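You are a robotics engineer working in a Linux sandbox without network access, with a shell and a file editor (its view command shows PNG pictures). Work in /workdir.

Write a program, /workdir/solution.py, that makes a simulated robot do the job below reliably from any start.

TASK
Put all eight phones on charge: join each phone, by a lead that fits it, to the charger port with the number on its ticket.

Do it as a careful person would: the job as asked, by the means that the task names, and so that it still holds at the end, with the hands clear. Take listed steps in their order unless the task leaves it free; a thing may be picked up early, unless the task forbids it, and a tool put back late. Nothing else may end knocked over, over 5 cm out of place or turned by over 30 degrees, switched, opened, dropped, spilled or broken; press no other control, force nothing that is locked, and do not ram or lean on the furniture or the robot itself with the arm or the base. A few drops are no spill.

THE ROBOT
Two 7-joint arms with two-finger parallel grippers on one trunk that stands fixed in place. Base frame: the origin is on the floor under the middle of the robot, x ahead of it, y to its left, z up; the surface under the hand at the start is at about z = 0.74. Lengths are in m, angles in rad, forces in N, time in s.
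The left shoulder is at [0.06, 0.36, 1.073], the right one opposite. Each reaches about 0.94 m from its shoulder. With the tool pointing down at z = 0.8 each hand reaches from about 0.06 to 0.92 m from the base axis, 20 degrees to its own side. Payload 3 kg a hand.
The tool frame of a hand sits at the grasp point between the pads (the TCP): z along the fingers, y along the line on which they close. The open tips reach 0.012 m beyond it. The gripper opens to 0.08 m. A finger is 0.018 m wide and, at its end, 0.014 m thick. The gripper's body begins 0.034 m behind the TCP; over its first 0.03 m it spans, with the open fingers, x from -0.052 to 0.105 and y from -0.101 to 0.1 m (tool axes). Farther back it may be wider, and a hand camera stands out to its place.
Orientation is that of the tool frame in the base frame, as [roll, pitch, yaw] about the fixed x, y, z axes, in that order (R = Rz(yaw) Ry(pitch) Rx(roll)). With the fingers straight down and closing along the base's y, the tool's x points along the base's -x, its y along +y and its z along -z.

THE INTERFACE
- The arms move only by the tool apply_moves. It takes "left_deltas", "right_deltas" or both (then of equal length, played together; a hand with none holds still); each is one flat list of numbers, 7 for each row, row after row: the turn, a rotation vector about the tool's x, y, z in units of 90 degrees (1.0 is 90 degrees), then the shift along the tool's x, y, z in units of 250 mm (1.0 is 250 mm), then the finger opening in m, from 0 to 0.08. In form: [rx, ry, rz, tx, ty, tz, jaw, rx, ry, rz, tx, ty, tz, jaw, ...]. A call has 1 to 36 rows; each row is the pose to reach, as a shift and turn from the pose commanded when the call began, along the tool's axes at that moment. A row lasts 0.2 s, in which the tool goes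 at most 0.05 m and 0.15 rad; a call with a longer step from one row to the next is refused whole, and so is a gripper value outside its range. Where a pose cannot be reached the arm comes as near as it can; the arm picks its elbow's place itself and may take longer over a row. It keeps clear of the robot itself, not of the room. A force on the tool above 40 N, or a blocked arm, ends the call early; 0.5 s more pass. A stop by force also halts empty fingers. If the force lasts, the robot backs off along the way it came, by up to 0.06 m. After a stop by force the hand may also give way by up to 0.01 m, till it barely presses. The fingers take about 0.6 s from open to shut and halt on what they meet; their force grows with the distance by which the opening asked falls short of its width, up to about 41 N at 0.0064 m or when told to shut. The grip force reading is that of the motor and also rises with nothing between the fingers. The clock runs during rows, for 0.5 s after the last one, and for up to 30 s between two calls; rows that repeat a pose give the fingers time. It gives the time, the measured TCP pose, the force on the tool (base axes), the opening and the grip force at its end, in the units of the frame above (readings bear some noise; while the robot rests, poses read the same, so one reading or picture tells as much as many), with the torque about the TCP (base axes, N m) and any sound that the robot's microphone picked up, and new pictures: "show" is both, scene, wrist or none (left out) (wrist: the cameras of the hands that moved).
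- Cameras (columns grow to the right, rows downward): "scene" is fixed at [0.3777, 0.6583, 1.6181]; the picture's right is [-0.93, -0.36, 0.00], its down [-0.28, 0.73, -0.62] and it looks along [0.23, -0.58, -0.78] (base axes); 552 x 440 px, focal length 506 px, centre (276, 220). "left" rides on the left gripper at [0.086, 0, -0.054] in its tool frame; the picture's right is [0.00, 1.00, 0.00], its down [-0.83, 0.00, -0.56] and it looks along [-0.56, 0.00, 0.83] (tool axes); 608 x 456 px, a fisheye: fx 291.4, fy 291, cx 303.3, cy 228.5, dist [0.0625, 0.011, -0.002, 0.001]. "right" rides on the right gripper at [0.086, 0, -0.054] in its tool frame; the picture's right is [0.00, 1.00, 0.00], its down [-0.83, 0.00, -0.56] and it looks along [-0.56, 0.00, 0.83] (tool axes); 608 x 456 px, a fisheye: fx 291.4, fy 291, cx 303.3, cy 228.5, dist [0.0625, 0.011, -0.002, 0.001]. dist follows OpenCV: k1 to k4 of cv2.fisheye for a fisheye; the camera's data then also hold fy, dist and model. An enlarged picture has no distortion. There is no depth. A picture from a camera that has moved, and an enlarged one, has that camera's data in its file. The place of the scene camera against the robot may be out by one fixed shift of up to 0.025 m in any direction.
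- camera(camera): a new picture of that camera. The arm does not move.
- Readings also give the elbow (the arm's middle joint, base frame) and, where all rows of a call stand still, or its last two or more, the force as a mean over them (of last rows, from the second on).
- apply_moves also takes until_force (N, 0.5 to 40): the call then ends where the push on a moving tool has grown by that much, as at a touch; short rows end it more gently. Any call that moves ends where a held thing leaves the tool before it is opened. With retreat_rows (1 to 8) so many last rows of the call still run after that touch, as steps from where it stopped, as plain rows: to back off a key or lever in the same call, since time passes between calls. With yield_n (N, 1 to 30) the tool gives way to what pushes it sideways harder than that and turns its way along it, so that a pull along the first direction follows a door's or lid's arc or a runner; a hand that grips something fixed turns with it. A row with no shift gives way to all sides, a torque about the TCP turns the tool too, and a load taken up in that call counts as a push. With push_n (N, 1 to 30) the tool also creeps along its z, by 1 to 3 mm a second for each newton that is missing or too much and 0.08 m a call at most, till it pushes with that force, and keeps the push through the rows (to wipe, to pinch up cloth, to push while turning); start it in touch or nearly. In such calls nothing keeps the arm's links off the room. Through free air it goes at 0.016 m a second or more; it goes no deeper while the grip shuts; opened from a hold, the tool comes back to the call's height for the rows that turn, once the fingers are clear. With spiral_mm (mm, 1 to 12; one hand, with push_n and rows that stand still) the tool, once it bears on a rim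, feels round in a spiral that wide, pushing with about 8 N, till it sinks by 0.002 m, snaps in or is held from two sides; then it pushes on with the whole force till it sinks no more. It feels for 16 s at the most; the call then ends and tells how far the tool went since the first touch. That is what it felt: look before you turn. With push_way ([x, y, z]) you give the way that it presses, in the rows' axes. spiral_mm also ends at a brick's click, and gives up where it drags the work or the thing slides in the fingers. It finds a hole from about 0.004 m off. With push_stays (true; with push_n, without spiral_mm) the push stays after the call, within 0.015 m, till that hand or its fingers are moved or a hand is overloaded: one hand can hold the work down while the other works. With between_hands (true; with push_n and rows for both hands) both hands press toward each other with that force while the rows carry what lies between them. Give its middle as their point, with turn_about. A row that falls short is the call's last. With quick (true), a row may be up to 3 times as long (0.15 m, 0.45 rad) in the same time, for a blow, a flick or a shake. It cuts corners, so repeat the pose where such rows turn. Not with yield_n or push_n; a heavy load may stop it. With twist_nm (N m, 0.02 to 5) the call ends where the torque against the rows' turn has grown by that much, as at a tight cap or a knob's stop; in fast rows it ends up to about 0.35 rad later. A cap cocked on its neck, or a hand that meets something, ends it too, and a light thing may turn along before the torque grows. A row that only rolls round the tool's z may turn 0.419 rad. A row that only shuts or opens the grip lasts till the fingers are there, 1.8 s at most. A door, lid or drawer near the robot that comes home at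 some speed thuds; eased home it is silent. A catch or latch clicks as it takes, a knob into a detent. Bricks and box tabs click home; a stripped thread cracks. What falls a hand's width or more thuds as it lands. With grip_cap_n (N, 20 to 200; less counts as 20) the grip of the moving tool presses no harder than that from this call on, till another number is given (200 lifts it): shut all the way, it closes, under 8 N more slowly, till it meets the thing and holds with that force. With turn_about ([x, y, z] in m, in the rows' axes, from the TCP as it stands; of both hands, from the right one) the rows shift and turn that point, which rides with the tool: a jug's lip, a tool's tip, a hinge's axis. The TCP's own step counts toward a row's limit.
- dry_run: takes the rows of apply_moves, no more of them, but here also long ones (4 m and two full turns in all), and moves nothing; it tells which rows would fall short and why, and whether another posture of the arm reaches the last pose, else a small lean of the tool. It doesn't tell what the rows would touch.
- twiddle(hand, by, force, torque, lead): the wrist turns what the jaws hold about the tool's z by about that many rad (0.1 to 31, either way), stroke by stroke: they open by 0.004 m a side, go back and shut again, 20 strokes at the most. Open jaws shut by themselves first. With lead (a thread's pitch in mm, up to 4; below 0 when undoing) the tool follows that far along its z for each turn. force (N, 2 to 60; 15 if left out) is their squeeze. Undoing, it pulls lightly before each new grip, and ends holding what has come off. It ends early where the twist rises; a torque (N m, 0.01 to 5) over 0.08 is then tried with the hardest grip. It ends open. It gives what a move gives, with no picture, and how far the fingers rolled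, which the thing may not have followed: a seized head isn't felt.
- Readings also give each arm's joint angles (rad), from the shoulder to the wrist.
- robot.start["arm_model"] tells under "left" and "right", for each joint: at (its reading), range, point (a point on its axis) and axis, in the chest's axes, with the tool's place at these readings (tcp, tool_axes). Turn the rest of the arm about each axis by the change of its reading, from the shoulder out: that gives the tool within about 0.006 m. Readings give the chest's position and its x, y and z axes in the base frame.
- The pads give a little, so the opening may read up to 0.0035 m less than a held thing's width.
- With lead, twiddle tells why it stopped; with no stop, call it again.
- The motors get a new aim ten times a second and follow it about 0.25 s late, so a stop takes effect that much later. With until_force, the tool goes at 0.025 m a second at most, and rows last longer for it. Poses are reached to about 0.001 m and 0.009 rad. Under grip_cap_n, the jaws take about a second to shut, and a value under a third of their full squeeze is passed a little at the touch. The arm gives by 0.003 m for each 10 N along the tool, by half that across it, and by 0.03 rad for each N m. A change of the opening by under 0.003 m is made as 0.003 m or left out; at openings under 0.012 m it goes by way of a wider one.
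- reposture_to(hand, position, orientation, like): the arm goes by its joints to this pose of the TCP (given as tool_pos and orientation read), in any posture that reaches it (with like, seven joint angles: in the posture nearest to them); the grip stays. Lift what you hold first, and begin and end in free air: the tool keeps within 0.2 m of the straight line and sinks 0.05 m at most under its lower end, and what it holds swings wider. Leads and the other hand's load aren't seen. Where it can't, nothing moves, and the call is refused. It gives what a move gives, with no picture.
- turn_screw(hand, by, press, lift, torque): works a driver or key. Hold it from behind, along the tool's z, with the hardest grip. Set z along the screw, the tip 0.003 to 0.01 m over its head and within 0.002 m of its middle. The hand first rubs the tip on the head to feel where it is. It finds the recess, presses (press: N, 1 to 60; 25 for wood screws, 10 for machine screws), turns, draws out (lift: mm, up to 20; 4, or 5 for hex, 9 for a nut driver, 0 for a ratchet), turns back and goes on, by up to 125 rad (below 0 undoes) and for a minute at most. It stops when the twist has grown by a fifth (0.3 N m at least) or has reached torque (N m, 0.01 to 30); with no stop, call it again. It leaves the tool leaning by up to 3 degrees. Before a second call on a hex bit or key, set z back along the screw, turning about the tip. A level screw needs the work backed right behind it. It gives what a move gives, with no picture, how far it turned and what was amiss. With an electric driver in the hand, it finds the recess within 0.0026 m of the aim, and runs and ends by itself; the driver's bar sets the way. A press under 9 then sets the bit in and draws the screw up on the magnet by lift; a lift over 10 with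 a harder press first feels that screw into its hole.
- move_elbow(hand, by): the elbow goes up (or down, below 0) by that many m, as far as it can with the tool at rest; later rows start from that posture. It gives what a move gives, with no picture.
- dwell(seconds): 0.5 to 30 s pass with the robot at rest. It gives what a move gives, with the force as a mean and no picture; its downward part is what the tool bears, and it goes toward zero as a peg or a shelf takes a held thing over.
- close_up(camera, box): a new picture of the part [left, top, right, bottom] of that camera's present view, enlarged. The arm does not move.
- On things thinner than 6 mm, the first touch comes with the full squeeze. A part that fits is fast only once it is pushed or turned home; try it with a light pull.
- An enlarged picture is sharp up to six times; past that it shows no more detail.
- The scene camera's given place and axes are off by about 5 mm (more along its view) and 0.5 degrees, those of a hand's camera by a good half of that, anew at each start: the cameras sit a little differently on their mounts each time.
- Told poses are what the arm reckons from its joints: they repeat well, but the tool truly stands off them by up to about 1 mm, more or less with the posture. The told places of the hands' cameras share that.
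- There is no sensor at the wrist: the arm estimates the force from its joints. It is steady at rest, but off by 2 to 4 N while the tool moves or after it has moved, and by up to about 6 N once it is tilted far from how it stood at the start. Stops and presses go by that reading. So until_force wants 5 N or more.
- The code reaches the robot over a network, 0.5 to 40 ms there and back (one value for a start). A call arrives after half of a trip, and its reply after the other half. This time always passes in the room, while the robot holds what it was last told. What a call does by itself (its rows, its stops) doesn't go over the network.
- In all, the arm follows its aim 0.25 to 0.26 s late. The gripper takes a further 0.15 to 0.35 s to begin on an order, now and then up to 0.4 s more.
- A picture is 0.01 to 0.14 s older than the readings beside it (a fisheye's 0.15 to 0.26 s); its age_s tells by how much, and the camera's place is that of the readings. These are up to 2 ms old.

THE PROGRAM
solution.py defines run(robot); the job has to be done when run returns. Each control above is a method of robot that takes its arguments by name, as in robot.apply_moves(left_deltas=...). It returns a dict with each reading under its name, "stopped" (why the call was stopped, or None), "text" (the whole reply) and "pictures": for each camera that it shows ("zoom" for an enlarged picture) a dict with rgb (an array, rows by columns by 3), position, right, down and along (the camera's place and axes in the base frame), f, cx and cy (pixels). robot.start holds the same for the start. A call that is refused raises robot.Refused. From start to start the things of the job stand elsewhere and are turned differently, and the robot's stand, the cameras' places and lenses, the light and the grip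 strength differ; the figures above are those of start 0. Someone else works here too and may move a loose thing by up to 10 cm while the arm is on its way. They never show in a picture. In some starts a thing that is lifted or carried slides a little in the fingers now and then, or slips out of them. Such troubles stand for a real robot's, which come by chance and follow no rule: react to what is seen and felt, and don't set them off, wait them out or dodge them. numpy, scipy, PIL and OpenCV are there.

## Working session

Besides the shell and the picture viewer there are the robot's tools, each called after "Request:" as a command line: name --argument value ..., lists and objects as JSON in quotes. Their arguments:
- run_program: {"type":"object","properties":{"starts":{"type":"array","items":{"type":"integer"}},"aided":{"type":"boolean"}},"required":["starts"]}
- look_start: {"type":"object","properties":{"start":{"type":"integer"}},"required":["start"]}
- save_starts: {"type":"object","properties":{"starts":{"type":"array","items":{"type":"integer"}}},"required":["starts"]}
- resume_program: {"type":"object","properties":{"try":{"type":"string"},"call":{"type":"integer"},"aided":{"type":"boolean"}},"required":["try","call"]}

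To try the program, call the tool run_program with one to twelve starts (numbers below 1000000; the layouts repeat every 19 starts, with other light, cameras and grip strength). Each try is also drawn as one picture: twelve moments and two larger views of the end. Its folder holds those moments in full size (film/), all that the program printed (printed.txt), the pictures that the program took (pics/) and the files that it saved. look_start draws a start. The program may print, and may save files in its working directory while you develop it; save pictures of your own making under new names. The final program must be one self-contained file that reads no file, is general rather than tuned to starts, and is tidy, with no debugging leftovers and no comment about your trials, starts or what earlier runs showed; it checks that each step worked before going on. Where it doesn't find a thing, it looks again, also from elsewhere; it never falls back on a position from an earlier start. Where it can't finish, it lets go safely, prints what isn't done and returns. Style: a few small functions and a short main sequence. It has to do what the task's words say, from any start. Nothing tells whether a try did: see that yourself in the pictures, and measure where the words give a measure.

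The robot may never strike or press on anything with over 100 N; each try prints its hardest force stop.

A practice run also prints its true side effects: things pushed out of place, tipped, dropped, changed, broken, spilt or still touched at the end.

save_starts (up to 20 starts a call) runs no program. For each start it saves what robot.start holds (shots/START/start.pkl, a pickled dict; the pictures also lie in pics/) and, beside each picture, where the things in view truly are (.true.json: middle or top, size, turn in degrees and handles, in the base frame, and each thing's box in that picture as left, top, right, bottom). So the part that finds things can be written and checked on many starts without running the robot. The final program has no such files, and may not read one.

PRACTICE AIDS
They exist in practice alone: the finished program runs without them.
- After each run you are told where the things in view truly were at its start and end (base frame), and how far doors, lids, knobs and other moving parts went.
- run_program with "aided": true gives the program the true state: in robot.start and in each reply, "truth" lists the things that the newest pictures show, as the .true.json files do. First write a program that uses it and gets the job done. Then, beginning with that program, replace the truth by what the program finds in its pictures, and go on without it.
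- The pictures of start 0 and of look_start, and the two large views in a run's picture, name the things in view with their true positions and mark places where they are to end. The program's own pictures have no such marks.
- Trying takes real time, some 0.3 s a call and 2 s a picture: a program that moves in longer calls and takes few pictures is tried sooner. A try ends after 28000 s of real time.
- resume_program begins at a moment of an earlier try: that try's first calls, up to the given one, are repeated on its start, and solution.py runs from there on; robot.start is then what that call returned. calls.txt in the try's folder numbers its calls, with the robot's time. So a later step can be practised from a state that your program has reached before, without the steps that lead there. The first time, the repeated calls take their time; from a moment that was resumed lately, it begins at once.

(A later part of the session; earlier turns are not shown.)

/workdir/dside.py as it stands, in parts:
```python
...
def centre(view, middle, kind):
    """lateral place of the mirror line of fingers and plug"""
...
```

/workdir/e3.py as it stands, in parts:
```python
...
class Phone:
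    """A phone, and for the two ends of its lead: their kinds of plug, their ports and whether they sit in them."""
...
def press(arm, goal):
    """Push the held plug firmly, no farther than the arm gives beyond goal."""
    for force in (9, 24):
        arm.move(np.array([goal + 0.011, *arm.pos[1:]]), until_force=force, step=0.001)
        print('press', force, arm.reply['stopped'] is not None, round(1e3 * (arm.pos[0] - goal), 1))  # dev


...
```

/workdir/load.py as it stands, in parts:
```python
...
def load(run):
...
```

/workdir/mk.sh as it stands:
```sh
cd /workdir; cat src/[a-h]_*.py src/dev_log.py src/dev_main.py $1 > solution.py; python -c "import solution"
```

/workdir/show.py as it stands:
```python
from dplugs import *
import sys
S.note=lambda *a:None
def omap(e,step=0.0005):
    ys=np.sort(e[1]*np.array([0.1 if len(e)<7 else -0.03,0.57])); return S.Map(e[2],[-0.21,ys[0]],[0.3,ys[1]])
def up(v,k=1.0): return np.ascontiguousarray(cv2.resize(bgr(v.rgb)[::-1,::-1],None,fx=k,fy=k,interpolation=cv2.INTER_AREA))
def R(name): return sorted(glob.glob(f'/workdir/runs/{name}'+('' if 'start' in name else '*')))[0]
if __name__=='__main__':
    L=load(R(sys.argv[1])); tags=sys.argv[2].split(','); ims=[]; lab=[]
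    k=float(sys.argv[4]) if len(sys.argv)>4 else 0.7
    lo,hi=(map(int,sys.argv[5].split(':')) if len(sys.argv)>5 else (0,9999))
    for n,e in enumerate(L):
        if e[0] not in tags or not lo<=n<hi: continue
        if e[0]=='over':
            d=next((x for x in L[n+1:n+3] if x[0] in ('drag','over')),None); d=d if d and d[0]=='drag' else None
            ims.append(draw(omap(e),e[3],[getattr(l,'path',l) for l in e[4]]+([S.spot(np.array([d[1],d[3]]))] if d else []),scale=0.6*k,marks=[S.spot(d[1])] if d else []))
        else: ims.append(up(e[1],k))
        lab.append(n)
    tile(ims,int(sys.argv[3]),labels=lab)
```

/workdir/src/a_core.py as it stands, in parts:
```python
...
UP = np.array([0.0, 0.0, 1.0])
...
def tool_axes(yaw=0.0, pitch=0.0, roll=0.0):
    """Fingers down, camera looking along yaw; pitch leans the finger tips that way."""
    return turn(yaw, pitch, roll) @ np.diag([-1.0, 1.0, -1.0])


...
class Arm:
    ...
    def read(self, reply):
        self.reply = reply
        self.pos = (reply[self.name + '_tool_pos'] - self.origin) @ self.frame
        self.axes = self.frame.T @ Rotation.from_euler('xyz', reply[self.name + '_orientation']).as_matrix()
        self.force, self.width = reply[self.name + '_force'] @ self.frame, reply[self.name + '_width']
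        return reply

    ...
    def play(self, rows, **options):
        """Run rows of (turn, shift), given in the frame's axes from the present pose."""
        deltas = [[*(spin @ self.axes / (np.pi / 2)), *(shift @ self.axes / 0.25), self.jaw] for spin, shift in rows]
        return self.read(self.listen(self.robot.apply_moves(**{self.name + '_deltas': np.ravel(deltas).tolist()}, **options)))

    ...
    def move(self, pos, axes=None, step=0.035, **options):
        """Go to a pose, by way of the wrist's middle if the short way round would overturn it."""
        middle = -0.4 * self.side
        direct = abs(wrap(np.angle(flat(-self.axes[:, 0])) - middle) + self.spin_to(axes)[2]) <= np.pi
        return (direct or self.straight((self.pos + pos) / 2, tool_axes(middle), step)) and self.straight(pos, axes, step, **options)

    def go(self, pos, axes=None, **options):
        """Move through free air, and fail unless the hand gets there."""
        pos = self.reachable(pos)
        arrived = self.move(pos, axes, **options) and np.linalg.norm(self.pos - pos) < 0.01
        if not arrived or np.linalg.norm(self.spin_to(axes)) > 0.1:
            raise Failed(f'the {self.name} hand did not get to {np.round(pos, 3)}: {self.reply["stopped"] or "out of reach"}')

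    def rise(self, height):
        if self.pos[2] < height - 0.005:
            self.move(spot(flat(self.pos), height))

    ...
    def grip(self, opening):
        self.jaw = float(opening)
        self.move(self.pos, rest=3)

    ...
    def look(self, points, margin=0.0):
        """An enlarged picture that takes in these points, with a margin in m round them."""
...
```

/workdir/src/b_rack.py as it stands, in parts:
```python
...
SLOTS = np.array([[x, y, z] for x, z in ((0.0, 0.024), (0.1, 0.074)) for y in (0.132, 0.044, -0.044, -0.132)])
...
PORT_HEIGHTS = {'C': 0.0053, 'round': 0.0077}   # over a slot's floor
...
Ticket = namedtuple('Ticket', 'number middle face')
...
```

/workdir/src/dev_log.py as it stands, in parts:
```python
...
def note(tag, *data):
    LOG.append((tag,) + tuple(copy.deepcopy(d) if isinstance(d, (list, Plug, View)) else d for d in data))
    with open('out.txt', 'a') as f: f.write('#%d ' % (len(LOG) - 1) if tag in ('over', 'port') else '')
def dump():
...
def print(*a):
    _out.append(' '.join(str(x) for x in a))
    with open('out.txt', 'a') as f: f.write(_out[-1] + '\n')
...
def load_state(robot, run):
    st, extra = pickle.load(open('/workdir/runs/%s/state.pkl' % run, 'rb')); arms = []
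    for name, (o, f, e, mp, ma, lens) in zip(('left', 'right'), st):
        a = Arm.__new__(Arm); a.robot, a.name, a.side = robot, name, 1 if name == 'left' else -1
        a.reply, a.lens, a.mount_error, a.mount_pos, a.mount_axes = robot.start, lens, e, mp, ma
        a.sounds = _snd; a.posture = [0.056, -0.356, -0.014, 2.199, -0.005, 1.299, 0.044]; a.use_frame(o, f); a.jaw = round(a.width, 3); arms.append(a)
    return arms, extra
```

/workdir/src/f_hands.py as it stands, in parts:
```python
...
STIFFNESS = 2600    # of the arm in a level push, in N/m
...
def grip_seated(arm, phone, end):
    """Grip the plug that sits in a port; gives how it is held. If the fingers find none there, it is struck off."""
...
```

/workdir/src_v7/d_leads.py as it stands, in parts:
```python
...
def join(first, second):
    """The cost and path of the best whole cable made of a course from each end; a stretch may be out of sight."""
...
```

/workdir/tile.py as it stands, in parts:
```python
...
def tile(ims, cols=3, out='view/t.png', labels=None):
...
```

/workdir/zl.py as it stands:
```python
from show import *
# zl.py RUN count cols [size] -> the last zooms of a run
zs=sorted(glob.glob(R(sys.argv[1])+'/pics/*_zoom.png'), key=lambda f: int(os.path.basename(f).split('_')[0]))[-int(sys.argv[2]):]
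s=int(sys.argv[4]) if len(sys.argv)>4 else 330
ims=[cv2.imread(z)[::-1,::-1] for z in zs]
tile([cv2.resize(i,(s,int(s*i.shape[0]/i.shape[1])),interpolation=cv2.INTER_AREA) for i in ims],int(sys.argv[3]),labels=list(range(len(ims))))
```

```bash
cd /workdir
cat > src/x_exp40.py <<'E'

def phones_of(robot, run):
    arms, tickets = load_state(robot, run); tickets = [Ticket(*t) for t in tickets]
    return arms, {t.number: Phone(t, n, s + PORT_HEIGHTS[n] * UP) for t, s in zip(tickets, SLOTS) for n in ['round' if t.number in (2, 6) else 'C']}
def run(robot):
    arms, phones = phones_of(robot, RUN_); arm = arms[0]; arm.jaw = 0.0
    try:
        w = arm.width
        for d in (-0.008, -0.004, -0.001, 0.002, 0.005): arm.grip(w + d)
        arm.move(arm.pos + 0.045 * UP, step=0.02)
        grip_seated(arm, phones[4], 1); x0 = arm.pos[0]; out = []
        for way, n in ((1, 8), (-1, 20), (1, 20)):
            out = []
            for i in range(n):
                arm.play([(np.zeros(3), np.array([way * 0.0004, 0, 0]))]); out.append('%.2f/%.1f' % (1e3 * (arm.pos[0] - x0), arm.force[0]))
            print(way, ' '.join(out), arm.sounds)
    finally: dump()
RUN_ = '068_start45'
E
sh mk.sh src/x_exp40.py
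```

```text
(no output)
```

Request:
resume_program --try "068_start45" --call 281

```text
start 45: the program ran to its end; ended at 454 s after 59 calls; force stops 0; side effects: cs lead4 b is still touched; cs lead3 is still touched; picture: runs/074_start45/film.png
truly, at the start (base frame, m): short white lead middle [0.676, 0.291, 0.743]; white usb a plug middle [0.832, 0.325, 0.744], turned -84.0 degrees; white usb c plug middle [0.768, 0.286, 0.743], turned -85.0 degrees; short white lead middle [0.635, -0.35, 0.742]; white usb a plug middle [0.774, -0.273, 0.744], turned -65.0 degrees; white usb c plug middle [0.728, -0.329, 0.743], turned -69.0 degrees; short black lead middle [0.632, 0.405, 0.743]; black usb a plug middle [0.793, 0.414, 0.744], turned -91.0 degrees; black round plug middle [0.723, 0.384, 0.745], turned -93.0 degrees; short white lead middle [0.567, -0.393, 0.743]; white usb a plug middle [0.722, -0.369, 0.744], turned -81.0 degrees; white usb c plug middle [0.663, -0.403, 0.743], turned -86.0 degrees; short white lead middle [0.566, 0.379, 0.743]; white usb a plug middle [0.721, 0.345, 0.744], turned -104.0 degrees; white usb c plug middle [0.65, 0.331, 0.743], turned -106.0 degrees; short black lead middle [0.554, -0.25, 0.742]
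truly, at the end (base frame, m): short white lead middle [0.618, 0.092, 0.801]; white usb a plug middle [0.785, 0.023, 0.876], turned -91.0 degrees; white usb c plug middle [0.559, 0.102, 0.774], turned -87.0 degrees; short white lead middle [0.635, -0.35, 0.742]; white usb a plug middle [0.774, -0.273, 0.744], turned -65.0 degrees; white usb c plug middle [0.728, -0.329, 0.743], turned -69.0 degrees; short black lead middle [0.67, 0.1, 0.809]; black usb a plug middle [0.785, 0.055, 0.876], turned -89.0 degrees; black round plug middle [0.663, 0.019, 0.822], turned -91.0 degrees; short white lead middle [0.567, -0.393, 0.743]; white usb a plug middle [0.722, -0.369, 0.744], turned -81.0 degrees; white usb c plug middle [0.663, -0.403, 0.743], turned -86.0 degrees; short white lead middle [0.685, 0.097, 0.822]; white usb a plug middle [0.785, -0.009, 0.876], turned -90.0 degrees; white usb c plug middle [0.662, 0.108, 0.819], turned -90.0 degrees; short black lead middle [0.554, -0.25, 0.742]
```

```bash
cd /workdir && cat runs/074_start45/out.txt | cut -c1-400
```

```text
at plug [-0.3  0.1 -0.1]
at plug 0.0112
1 0.10/-2.0 0.10/-1.9 0.10/-1.8 0.20/-5.2 0.20/-5.2 0.30/-7.2 0.40/-7.5 0.40/-7.2 []
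-1 0.40/-7.3 0.40/-7.3 0.40/-4.8 0.40/-4.7 0.30/-2.2 0.30/-2.1 0.30/-2.0 0.30/1.0 0.30/1.2 0.00/3.3 0.00/3.4 0.00/3.5 -0.30/3.7 -0.50/5.6 -0.50/8.3 -0.50/8.2 -0.50/8.0 -0.80/10.5 -0.90/9.9 -1.20/10.4 []
1 -1.40/9.9 -1.40/8.2 -1.40/8.0 -1.40/5.1 -1.40/5.1 -1.40/5.0 -1.40/4.7 -1.40/4.8 -1.40/1.4 -1.40/1.3 -0.90/-0.7 -0.90/-0.8 -0.90/-2.3 -0.90/-2.3 -0.40/-4.1 -0.40/-4.3 -0.40/-5.5 -0.40/-5.5 0.20/-6.0 0.20/-6.1 []
```

```bash
cd /workdir && cat > src/x_exp41.py <<'E'

def phones_of(robot, run):
    arms, tickets = load_state(robot, run); tickets = [Ticket(*t) for t in tickets]
    return arms, {t.number: Phone(t, n, s + PORT_HEIGHTS[n] * UP) for t, s in zip(tickets, SLOTS) for n in ['round' if t.number in (2, 6) else 'C']}
def state(robot):
    r = robot.camera(camera='scene')
    return np.array([[*t['centre'], t['yaw'] / 1e3, t['tilt'] / 1e3] for t in r['truth'] if 'centre' in t and t['centre'][1] > 0.05 and 'usb c' in t['name']])
def creep(arm, way, until):
    out = []
    for i in range(25):
        if until(): break
        arm.play([(np.zeros(3), np.array([way * 0.0005, 0, 0]))]); out.append('%.2f/%.1f' % (1e3 * arm.pos[0], arm.force[0]))
    print(way, ' '.join(out))
def soft(arm):
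    w = arm.width
    for d in (-0.001, 0.002, 0.005): arm.grip(w + d)
    arm.move(arm.pos + 0.045 * UP, step=0.02)
def run(robot):
    arms, phones = phones_of(robot, RUN_); arm = arms[0]; arm.jaw = 0.0
    try:
        w = arm.width; soft(arm)
        for n in (3, 4):
            grip_seated(arm, phones[n], 1); f0 = arm.force[0]; x0 = arm.pos[0]; print(x0, f0)
            creep(arm, -1, lambda: arm.pos[0] < x0 - 0.00025)
            soft(arm); s = state(robot); print(n, s.tolist())
        grip_seated(arm, phones[1], 0)
        for i in range(40):
            arm.grip(w + 0.004)
            t = state(robot)
            if t.shape != s.shape or np.abs(t - s).max() > 0.0011:
                print(i, 'CHANGE', t.tolist())
                if t.shape != s.shape or np.abs(t - s).max() > 0.02: break
            s = t
            arm.grip(0)
        print('done', i)
    finally: dump()
RUN_ = '068_start45'
E
sh mk.sh src/x_exp41.py
```

```text
(no output)
```

Request:
resume_program --try "068_start45" --call 281 --aided true

```text
start 45: the program ran to its end; ended at 572 s after 161 calls; force stops 0; side effects: cs lead7 a is still touched; picture: runs/075_start45/film.png
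truly, at the start (base frame, m): short white lead middle [0.676, 0.291, 0.743]; white usb a plug middle [0.832, 0.325, 0.744], turned -84.0 degrees; white usb c plug middle [0.768, 0.286, 0.743], turned -85.0 degrees; short white lead middle [0.635, -0.35, 0.742]; white usb a plug middle [0.774, -0.273, 0.744], turned -65.0 degrees; white usb c plug middle [0.728, -0.329, 0.743], turned -69.0 degrees; short black lead middle [0.632, 0.405, 0.743]; black usb a plug middle [0.793, 0.414, 0.744], turned -91.0 degrees; black round plug middle [0.723, 0.384, 0.745], turned -93.0 degrees; short white lead middle [0.567, -0.393, 0.743]; white usb a plug middle [0.722, -0.369, 0.744], turned -81.0 degrees; white usb c plug middle [0.663, -0.403, 0.743], turned -86.0 degrees; short white lead middle [0.566, 0.379, 0.743]; white usb a plug middle [0.721, 0.345, 0.744], turned -104.0 degrees; white usb c plug middle [0.65, 0.331, 0.743], turned -106.0 degrees; short black lead middle [0.554, -0.25, 0.742]
truly, at the end (base frame, m): short white lead middle [0.617, 0.091, 0.802]; white usb a plug middle [0.785, 0.023, 0.876], turned -90.0 degrees; white usb c plug middle [0.557, 0.098, 0.774], turned -85.0 degrees; short white lead middle [0.635, -0.35, 0.742]; white usb a plug middle [0.774, -0.273, 0.744], turned -65.0 degrees; white usb c plug middle [0.728, -0.329, 0.743], turned -69.0 degrees; short black lead middle [0.67, 0.1, 0.808]; black usb a plug middle [0.784, 0.054, 0.875], turned -87.0 degrees; black round plug middle [0.663, 0.019, 0.822], turned -91.0 degrees; short white lead middle [0.567, -0.393, 0.743]; white usb a plug middle [0.722, -0.369, 0.744], turned -81.0 degrees; white usb c plug middle [0.663, -0.403, 0.743], turned -86.0 degrees; short white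 lead middle [0.685, 0.096, 0.822]; white usb a plug middle [0.785, -0.009, 0.876], turned -90.0 degrees; white usb c plug middle [0.662, 0.107, 0.819], turned -88.0 degrees; short black lead middle [0.554, -0.25, 0.742]
```

```bash
cd /workdir && cat runs/075_start45/out.txt | cut -c1-400
```

```text
at plug [-0.4 -0.   0.3]
at plug 0.0108
-0.01952778804421915 2.9001739513442715
-1 -19.53/2.6 -19.83/5.0
3 [[0.561, 0.108, 0.769, -0.091, 0.093], [0.662, 0.107, 0.819, -0.09, 0.091]]
at plug [ 0.1 -0.2  0.8]
at plug 0.0112
0.08087219498267252 0.701802444896502
-1 80.87/0.7 80.27/4.2
4 [[0.557, 0.098, 0.774, -0.085, 0.09], [0.662, 0.107, 0.819, -0.089, 0.092]]
at plug [-0.  -0.4  7.2]
at plug [ 0.8 -0.2  6.4]
at plug [-0.1  0.8  7.6]
at plug [ 0.1 -0.9  0.5]
at plug 0.0152
done 39
```

```bash
cd /workdir && python - <<'E'
s=open('src/x_exp41.py').read()
s=s.replace("""        for n in (3, 4):
            grip_seated(arm, phones[n], 1); f0 = arm.force[0]; x0 = arm.pos[0]; print(x0, f0)
            creep(arm, -1, lambda: arm.pos[0] < x0 - 0.00025)
""","""        for n in (4,):
            grip_seated(arm, phones[n], 1); f0 = arm.force[0]; x0 = arm.pos[0]; print(x0, f0, state(robot).tolist())
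            creep(arm, -1, lambda: arm.pos[0] < x0 - 0.00025); print(state(robot).tolist())
            press(arm, arm.pos[0] + 0.002); arm.move(arm.pos + [min(arm.force[0], 0) / STIFFNESS, 0, 0], rest=1); print(arm.pos[0], arm.force, state(robot).tolist())
""").replace("        grip_seated(arm, phones[1], 0)\n","        grip_seated(arm, phones[1], 0); print(state(robot).tolist())\n")
open('src/x_exp42.py','w').write(s)
E
sh mk.sh src/x_exp42.py
```

```text
(no output)
```

Request:
resume_program --try "068_start45" --call 281 --aided true

```text
start 45: the program ran to its end; ended at 560 s after 153 calls; force stops 0; side effects: cs lead7 a is still touched; picture: runs/076_start45/film.png
truly, at the start (base frame, m): short white lead middle [0.676, 0.291, 0.743]; white usb a plug middle [0.832, 0.325, 0.744], turned -84.0 degrees; white usb c plug middle [0.768, 0.286, 0.743], turned -85.0 degrees; short white lead middle [0.635, -0.35, 0.742]; white usb a plug middle [0.774, -0.273, 0.744], turned -65.0 degrees; white usb c plug middle [0.728, -0.329, 0.743], turned -69.0 degrees; short black lead middle [0.632, 0.405, 0.743]; black usb a plug middle [0.793, 0.414, 0.744], turned -91.0 degrees; black round plug middle [0.723, 0.384, 0.745], turned -93.0 degrees; short white lead middle [0.567, -0.393, 0.743]; white usb a plug middle [0.722, -0.369, 0.744], turned -81.0 degrees; white usb c plug middle [0.663, -0.403, 0.743], turned -86.0 degrees; short white lead middle [0.566, 0.379, 0.743]; white usb a plug middle [0.721, 0.345, 0.744], turned -104.0 degrees; white usb c plug middle [0.65, 0.331, 0.743], turned -106.0 degrees; short black lead middle [0.554, -0.25, 0.742]
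truly, at the end (base frame, m): short white lead middle [0.618, 0.091, 0.801]; white usb a plug middle [0.785, 0.023, 0.876], turned -90.0 degrees; white usb c plug middle [0.558, 0.098, 0.774], turned -85.0 degrees; short white lead middle [0.635, -0.35, 0.742]; white usb a plug middle [0.774, -0.273, 0.744], turned -65.0 degrees; white usb c plug middle [0.728, -0.329, 0.743], turned -69.0 degrees; short black lead middle [0.67, 0.1, 0.808]; black usb a plug middle [0.785, 0.054, 0.875], turned -88.0 degrees; black round plug middle [0.663, 0.019, 0.822], turned -90.0 degrees; short white lead middle [0.567, -0.393, 0.743]; white usb a plug middle [0.722, -0.369, 0.744], turned -81.0 degrees; white usb c plug middle [0.663, -0.403, 0.743], turned -86.0 degrees; short white lead middle [0.685, 0.096, 0.822]; white usb a plug middle [0.785, -0.009, 0.876], turned -90.0 degrees; white usb c plug middle [0.662, 0.107, 0.819], turned -89.0 degrees; short black lead middle [0.554, -0.25, 0.742]
```

```bash
cd /workdir && cat runs/076_start45/out.txt | cut -c1-400
```

```text
at plug [-0.1 -0.1  0. ]
at plug 0.011
0.08057231132779115 0.09976739429000943 [[0.561, 0.107, 0.769, -0.09, 0.093], [0.662, 0.108, 0.819, -0.091, 0.091]]
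-1 80.57/-0.0 80.37/2.9 80.37/2.5 80.07/5.2
[[0.561, 0.107, 0.769, -0.09, 0.092], [0.661, 0.108, 0.819, -0.091, 0.091]]
press 9 True -0.9
press 24 True -1.2
0.08077225314677904 [-2.1009 -1.5988 -1.5   ] [[0.558, 0.098, 0.774, -0.085, 0.09], [0.662, 0.108, 0.819, -0.091, 0.091]]
4 [[0.558, 0.098, 0.774, -0.085, 0.09], [0.662, 0.107, 0.819, -0.089, 0.091]]
at plug [ 0.6 -0.8  7.7]
at plug [-0.3  0.   0.3]
at plug 0.0152
[[0.558, 0.098, 0.774, -0.085, 0.09], [0.662, 0.107, 0.819, -0.089, 0.091]]
done 39
```

```bash
cd /workdir && cat > src/x_exp43.py <<'E'

def run(robot):
    arms, _ = load_state(robot, RUN_); arm = arms[0]; arm.jaw = 0.0
    try:
        robot.camera(camera='scene')
        arm.move(arm.pos + [min(arm.force[0], 0) / STIFFNESS, 0, 0], rest=1)
        r = robot.camera(camera='scene'); p = r['pictures']['scene']
        q = (np.array([0.66, 0.107, 0.82]) - p['position']) @ np.array([p['right'], p['down'], p['along']]).T
        u, v = q[:2] / q[2] * p['f'] + [p['cx'], p['cy']]
        arm.jaw = arm.width + 0.004
        arm.play([(np.zeros(3), np.array([0, 0, 0.0001]))]); print(arm.reply['time'], arm.width)
        for i in range(24):
            r = robot.close_up(camera='scene', box=[u - 80, v - 60, u + 80, v + 60])
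            print(i, r['pictures']['zoom'].get('age_s'), [(t['centre'], t['yaw'], t['tilt']) for t in r['truth'] if 'centre' in t and t['centre'][1] > 0.04 and 'usb c' in t['name'] and t['centre'][2] > 0.76])
            time.sleep(0.01)
        arm.play([(np.zeros(3), np.array([0, 0, 0.0001]))]); print(arm.reply['time'], arm.width)
    finally: dump()
RUN_ = '068_start45'
E
sh mk.sh src/x_exp43.py
```

```text
(no output)
```

Request:
resume_program --try "068_start45" --call 281 --aided true

```text
start 45: the program ran to its end; ended at 407 s after 29 calls; force stops 0; side effects: none; picture: runs/077_start45/film.png
truly, at the start (base frame, m): short white lead middle [0.676, 0.291, 0.743]; white usb a plug middle [0.832, 0.325, 0.744], turned -84.0 degrees; white usb c plug middle [0.768, 0.286, 0.743], turned -85.0 degrees; short white lead middle [0.635, -0.35, 0.742]; white usb a plug middle [0.774, -0.273, 0.744], turned -65.0 degrees; white usb c plug middle [0.728, -0.329, 0.743], turned -69.0 degrees; short black lead middle [0.632, 0.405, 0.743]; black usb a plug middle [0.793, 0.414, 0.744], turned -91.0 degrees; black round plug middle [0.723, 0.384, 0.745], turned -93.0 degrees; short white lead middle [0.567, -0.393, 0.743]; white usb a plug middle [0.722, -0.369, 0.744], turned -81.0 degrees; white usb c plug middle [0.663, -0.403, 0.743], turned -86.0 degrees; short white lead middle [0.566, 0.379, 0.743]; white usb a plug middle [0.721, 0.345, 0.744], turned -104.0 degrees; white usb c plug middle [0.65, 0.331, 0.743], turned -106.0 degrees; short black lead middle [0.554, -0.25, 0.742]
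truly, at the end (base frame, m): short white lead middle [0.622, 0.1, 0.808]; white usb a plug middle [0.785, 0.023, 0.876], turned -90.0 degrees; white usb c plug middle [0.561, 0.107, 0.769], turned -90.0 degrees; short white lead middle [0.635, -0.35, 0.742]; white usb a plug middle [0.774, -0.273, 0.744], turned -65.0 degrees; white usb c plug middle [0.728, -0.329, 0.743], turned -69.0 degrees; short black lead middle [0.635, 0.078, 0.813]; black usb a plug middle [0.785, 0.055, 0.876], turned -89.0 degrees; black round plug middle [0.663, 0.019, 0.822], turned -91.0 degrees; short white lead middle [0.567, -0.393, 0.743]; white usb a plug middle [0.722, -0.369, 0.744], turned -81.0 degrees; white usb c plug middle [0.663, -0.403, 0.743], turned -86.0 degrees; short white lead middle [0.623, 0.063, 0.808]; white usb a plug middle [0.785, -0.009, 0.876], turned -90.0 degrees; white usb c plug middle [0.566, 0.073, 0.778], turned -59.0 degrees; short black lead middle [0.554, -0.25, 0.742]
```

```bash
cd /workdir && cat runs/077_start45/out.txt | cut -c1-200
```

```text
405.5 0.019
0 0.038 [([0.561, 0.107, 0.769], -91.0, 91), ([0.588, 0.09, 0.839], -75.0, 91)]
1 0.025 [([0.561, 0.107, 0.769], -91.0, 91), ([0.582, 0.091, 0.815], -77.0, 103)]
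2 0.021 [([0.561, 0.107, 0.769], -91.0, 91), ([0.584, 0.094, 0.783], -79.0, 118)]
3 0.051 [([0.561, 0.107, 0.769], -91.0, 91), ([0.578, 0.087, 0.786], -69.0, 117)]
4 0.038 [([0.561, 0.107, 0.769], -91.0, 91), ([0.573, 0.083, 0.786], -65.0, 113)]
5 0.034 [([0.561, 0.107, 0.769], -91.0, 91), ([0.569, 0.077, 0.782], -64.0, 109)]
6 0.031 [([0.561, 0.107, 0.769], -91.0, 91), ([0.567, 0.075, 0.78], -62.0, 113)]
7 0.051 [([0.561, 0.107, 0.769], -91.0, 91), ([0.566, 0.074, 0.779], -62.0, 111)]
8 0.047 [([0.561, 0.107, 0.769], -91.0, 91), ([0.565, 0.073, 0.779], -61.0, 111)]
9 0.044 [([0.561, 0.107, 0.769], -91.0, 91), ([0.565, 0.073, 0.779], -60.0, 111)]
10 0.031 [([0.561, 0.107, 0.769], -91.0, 91), ([0.565, 0.073, 0.778], -59.0, 111)]
11 0.027 [([0.561, 0.107, 0.769], -91.0, 91), ([0.566, 0.073, 0.778], -59.0, 111)]
12 0.024 [([0.561, 0.107, 0.769], -91.0, 91), ([0.566, 0.073, 0.778], -59.0, 111)]
13 0.044 [([0.561, 0.107, 0.769], -91.0, 91), ([0.566, 0.073, 0.778], -59.0, 111)]
14 0.04 [([0.561, 0.107, 0.769], -91.0, 91), ([0.566, 0.073, 0.778], -59.0, 111)]
15 0.037 [([0.561, 0.107, 0.769], -91.0, 91), ([0.566, 0.073, 0.778], -59.0, 111)]
16 0.023 [([0.561, 0.107, 0.769], -91.0, 91), ([0.566, 0.073, 0.778], -59.0, 111)]
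17 0.02 [([0.561, 0.107, 0.769], -91.0, 91), ([0.566, 0.073, 0.778], -59.0, 111)]
18 0.04 [([0.561, 0.107, 0.769], -91.0, 91), ([0.566, 0.073, 0.778], -59.0, 111)]
19 0.036 [([0.561, 0.107, 0.769], -91.0, 91), ([0.566, 0.073, 0.778], -59.0, 111)]
20 0.023 [([0.561, 0.107, 0.769], -91.0, 91), ([0.566, 0.073, 0.778], -59.0, 111)]
21 0.019 [([0.561, 0.107, 0.769], -91.0, 91), ([0.566, 0.073, 0.778], -59.0, 111)]
22 0.049 [([0.561, 0.107, 0.769], -91.0, 91), ([0.566, 0.073, 0.778], -59.0, 111)]
23 0.036 [([0.561, 0.107, 0.769], -91.0, 91), ([0.566, 0.073, 0.778], -59.0, 111)]
406.8 0.019
```

```bash
cd /workdir && python - <<'E'
s=open('src/x_exp41.py').read()
s=s[:s.index('def run(')]+'''def corners(arm, phone, tag):
    for sy in (1, -1):
        c = phone.ports[1] + [0.0, sy * 0.036, 0]
        arm.go(np.array([c[0] + 0.086, c[1], 0.135 if c[2] < 0.05 else 0.17]), tool_axes(), rest=2)
        note(tag, arm.look(c + [0.004, -sy * 0.003, 0], 0.014))
def run(robot):
    arms, phones = phones_of(robot, RUN_); arm = arms[0]; arm.jaw = 0.0
    try:
        w = arm.width
        for d in (-0.008, -0.004, -0.001, 0.002, 0.005): arm.grip(w + d)
        arm.move(arm.pos + 0.045 * UP, step=0.02)
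        for n in (4, 3, 1, 7): corners(arm, phones[n], 'g')
        print(state(robot).tolist())
    finally: dump()
RUN_ = '068_start45'
'''
open('src/x_exp44.py','w').write(s)
E
sh mk.sh src/x_exp44.py
```

```text
(no output)
```

Request:
resume_program --try "068_start45" --call 281 --aided true

```text
start 45: the program crashed; ended at 423 s after 21 calls; force stops 0; side effects: none; picture: runs/078_start45/film.png
truly, at the start (base frame, m): short white lead middle [0.676, 0.291, 0.743]; white usb a plug middle [0.832, 0.325, 0.744], turned -84.0 degrees; white usb c plug middle [0.768, 0.286, 0.743], turned -85.0 degrees; short white lead middle [0.635, -0.35, 0.742]; white usb a plug middle [0.774, -0.273, 0.744], turned -65.0 degrees; white usb c plug middle [0.728, -0.329, 0.743], turned -69.0 degrees; short black lead middle [0.632, 0.405, 0.743]; black usb a plug middle [0.793, 0.414, 0.744], turned -91.0 degrees; black round plug middle [0.723, 0.384, 0.745], turned -93.0 degrees; short white lead middle [0.567, -0.393, 0.743]; white usb a plug middle [0.722, -0.369, 0.744], turned -81.0 degrees; white usb c plug middle [0.663, -0.403, 0.743], turned -86.0 degrees; short white lead middle [0.566, 0.379, 0.743]; white usb a plug middle [0.721, 0.345, 0.744], turned -104.0 degrees; white usb c plug middle [0.65, 0.331, 0.743], turned -106.0 degrees; short black lead middle [0.554, -0.25, 0.742]
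truly, at the end (base frame, m): short white lead middle [0.621, 0.095, 0.802]; white usb a plug middle [0.785, 0.023, 0.876], turned -90.0 degrees; white usb c plug middle [0.561, 0.107, 0.769], turned -90.0 degrees; short white lead middle [0.635, -0.35, 0.742]; white usb a plug middle [0.774, -0.273, 0.744], turned -65.0 degrees; white usb c plug middle [0.728, -0.329, 0.743], turned -69.0 degrees; short black lead middle [0.671, 0.1, 0.808]; black usb a plug middle [0.785, 0.054, 0.876], turned -88.0 degrees; black round plug middle [0.663, 0.019, 0.822], turned -91.0 degrees; short white lead middle [0.567, -0.393, 0.743]; white usb a plug middle [0.722, -0.369, 0.744], turned -81.0 degrees; white usb c plug middle [0.663, -0.403, 0.743], turned -86.0 degrees; short white lead middle [0.685, 0.096, 0.822]; white usb a plug middle [0.785, -0.009, 0.876], turned -90.0 degrees; white usb c plug middle [0.662, 0.107, 0.819], turned -90.0 degrees; short black lead middle [0.554, -0.25, 0.742]
Traceback (most recent call last):
  File "solution.py", line 1755, in run
    for n in (4, 3, 1, 7): corners(arm, phones[n], 'g')
                           ~~~~~~~^^^^^^^^^^^^^^^^^^^^^
  File "solution.py", line 1747, in corners
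    arm.go(np.array([c[0] + 0.086, c[1], 0.135 if c[2] < 0.05 else 0.17]), tool_axes(), rest=2)
    ~~~~~~^^^^^^^^^^^^^^^^^^^^^^^^^^^^^^^^^^^^^^^^^^^^^^^^^^^^^^^^^^^^^^^^^^^^^^^^^^^^^^^^^^^^^
  File "solution.py", line 172, in go
    raise Failed(f'the {self.name} hand did not get to {np.round(pos, 3)}: {self.reply["stopped"] or "out of reach"}')
<run_path>.Failed: the left hand did not get to [ 0.186 -0.08   0.17 ]: out of reach
```

```bash
cd /workdir && cat runs/078_start45/out.txt | cut -c1-200; python zl.py 078 8 4 460
```

```text
(no output)
```

View /workdir/view/t.png

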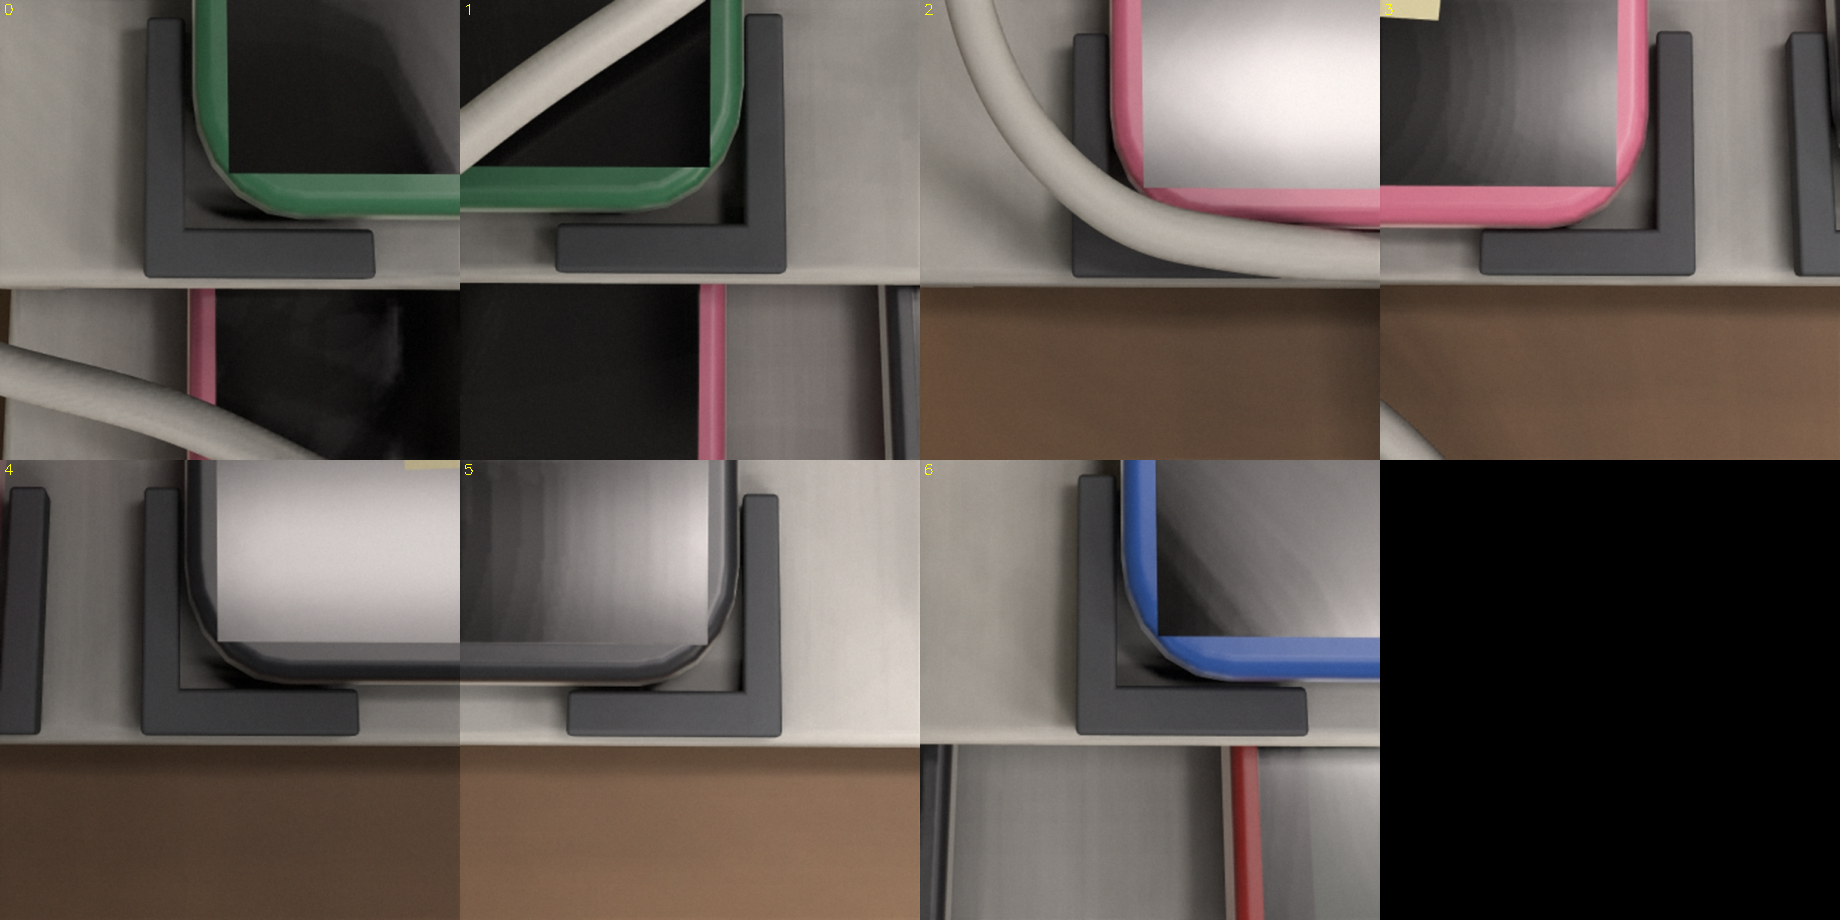

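```bash
cd /workdir
python - <<'E'
from show import *
ims=[];lab=[]
for run in ('030','044','053'):
  for r in sorted(glob.glob(f'/workdir/runs/{run}*')):
    if not os.path.exists(r+'/log.pkl'): continue
    vs=[(n,e) for n,e in enumerate(load(r)) if e[0]=='rackview']
    for n,e in vs[-2:]: ims.append(up(e[1],0.5)); lab.append(f"{r.split('start')[1]}:{n}")
tile(ims,6,labels=lab)
E
```

```text
(no output)
```

View /workdir/view/t.png

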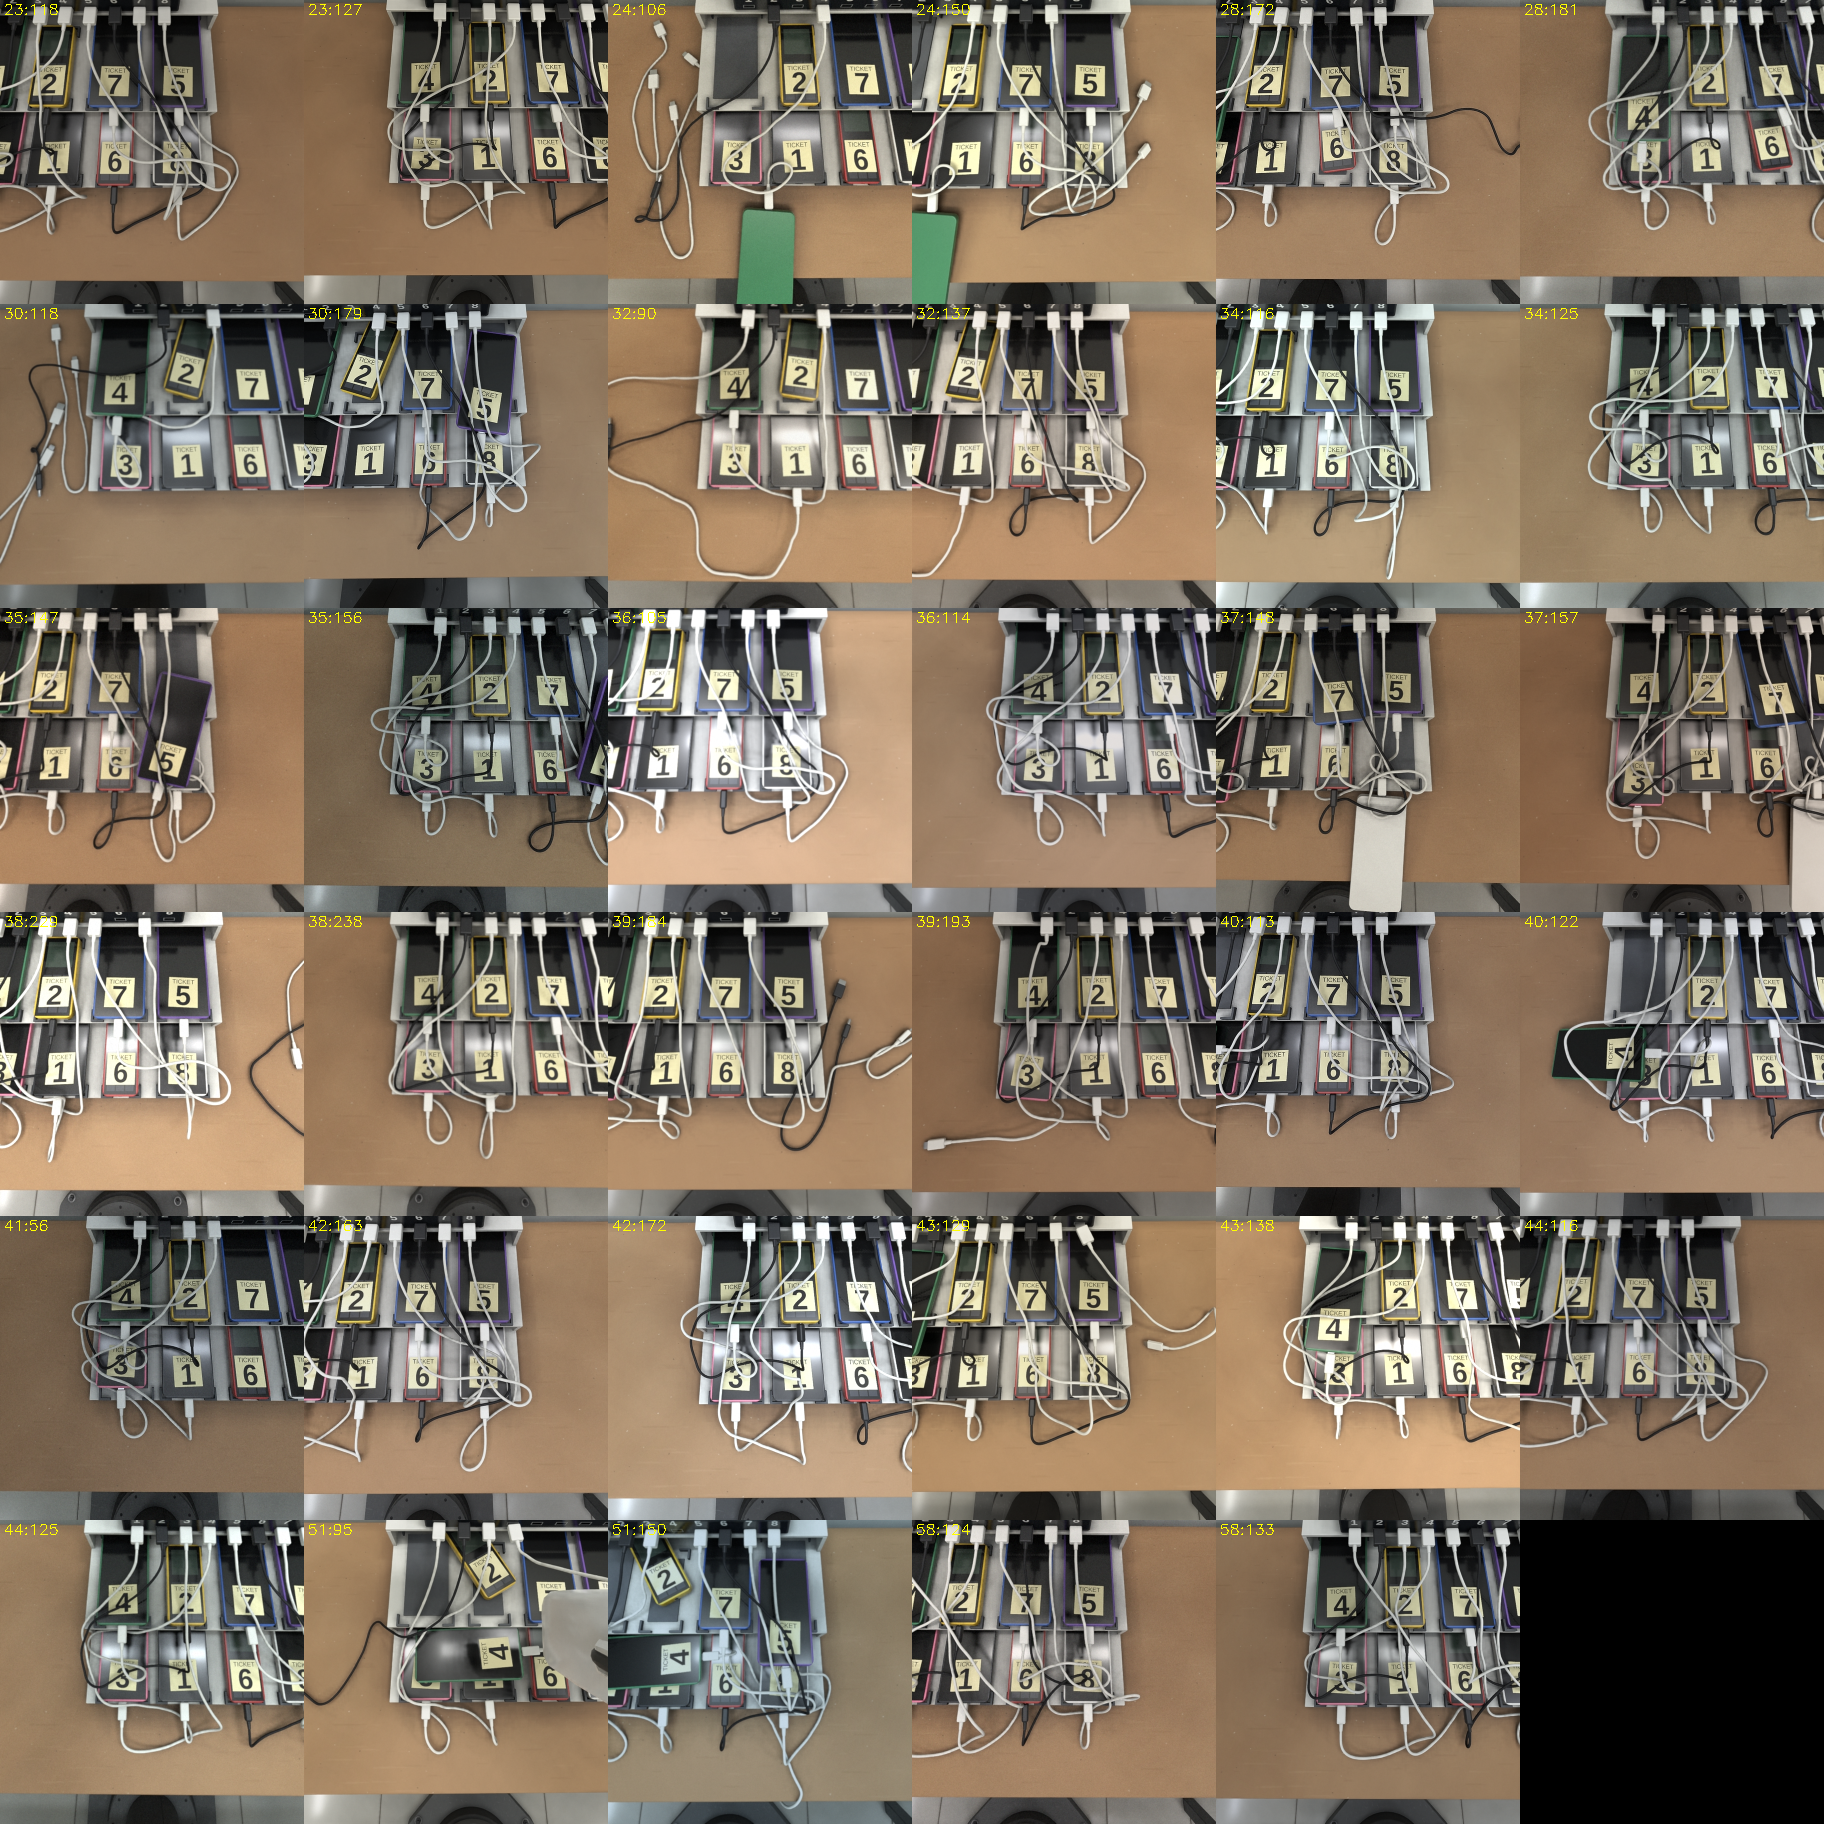

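```bash
cd /workdir && python - <<'E'
s=open('src/x_exp44.py').read()
s=s[:s.index('def run(')]+'''def centre(arm, k):
    e = np.eye(3)[k]; ends = []
    for way in (1, -1):
        arm.play([(np.zeros(3), way * e * 0.0007 * i) for i in range(1, 16)], until_force=5 if way > 0 else 10); ends.append(arm.pos[k]); print('wall', k, way, arm.reply['stopped'] is not None, '%.2f' % (1e3 * arm.pos[k]), arm.force.round(1))
    mid, out = np.mean(ends), []
    for i in range(25):
        if abs(arm.pos[k] - mid) < 0.00013: break
        arm.play([(np.zeros(3), e * 0.0005 * np.sign(mid - arm.pos[k]))]); out.append('%.2f/%.1f' % (1e3 * (arm.pos[k] - mid), arm.force[k]))
    print(' '.join(out), arm.pos)
def run(robot):
    arms, phones = phones_of(robot, RUN_); arm = arms[0]; arm.jaw = 0.0
    try:
        w = arm.width
        for d in (-0.008, -0.004, -0.001, 0.002, 0.005): arm.grip(w + d)
        arm.move(arm.pos + 0.045 * UP, step=0.02)
        grip_seated(arm, phones[3], 1); print(arm.pos, arm.force)
        centre(arm, 1); centre(arm, 0); soft(arm); print(state(robot).tolist())
        arm.rise(0.135); corners(arm, phones[3], 'g')
        for i in range(3): robot.dwell(seconds=30)
        corners(arm, phones[3], 'g')
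        grip_seated(arm, phones[4], 1); x0 = arm.pos[0]; print(state(robot).tolist())
        for i in range(2):
            creep(arm, -1, lambda: arm.pos[0] < x0 - 0.00025); print(state(robot).tolist())
            press(arm, arm.pos[0] + 0.002); arm.move(arm.pos + [min(arm.force[0], 0) / STIFFNESS, 0, 0], rest=1); print(state(robot).tolist())
        soft(arm); print(state(robot).tolist())
        corners(arm, phones[3], 'g'); arm.rise(0.17); corners(arm, phones[4], 'g')
    finally: dump()
RUN_ = '068_start45'
'''
open('src/x_exp45.py','w').write(s)
E
sh mk.sh src/x_exp45.py
```

```text
(no output)
```

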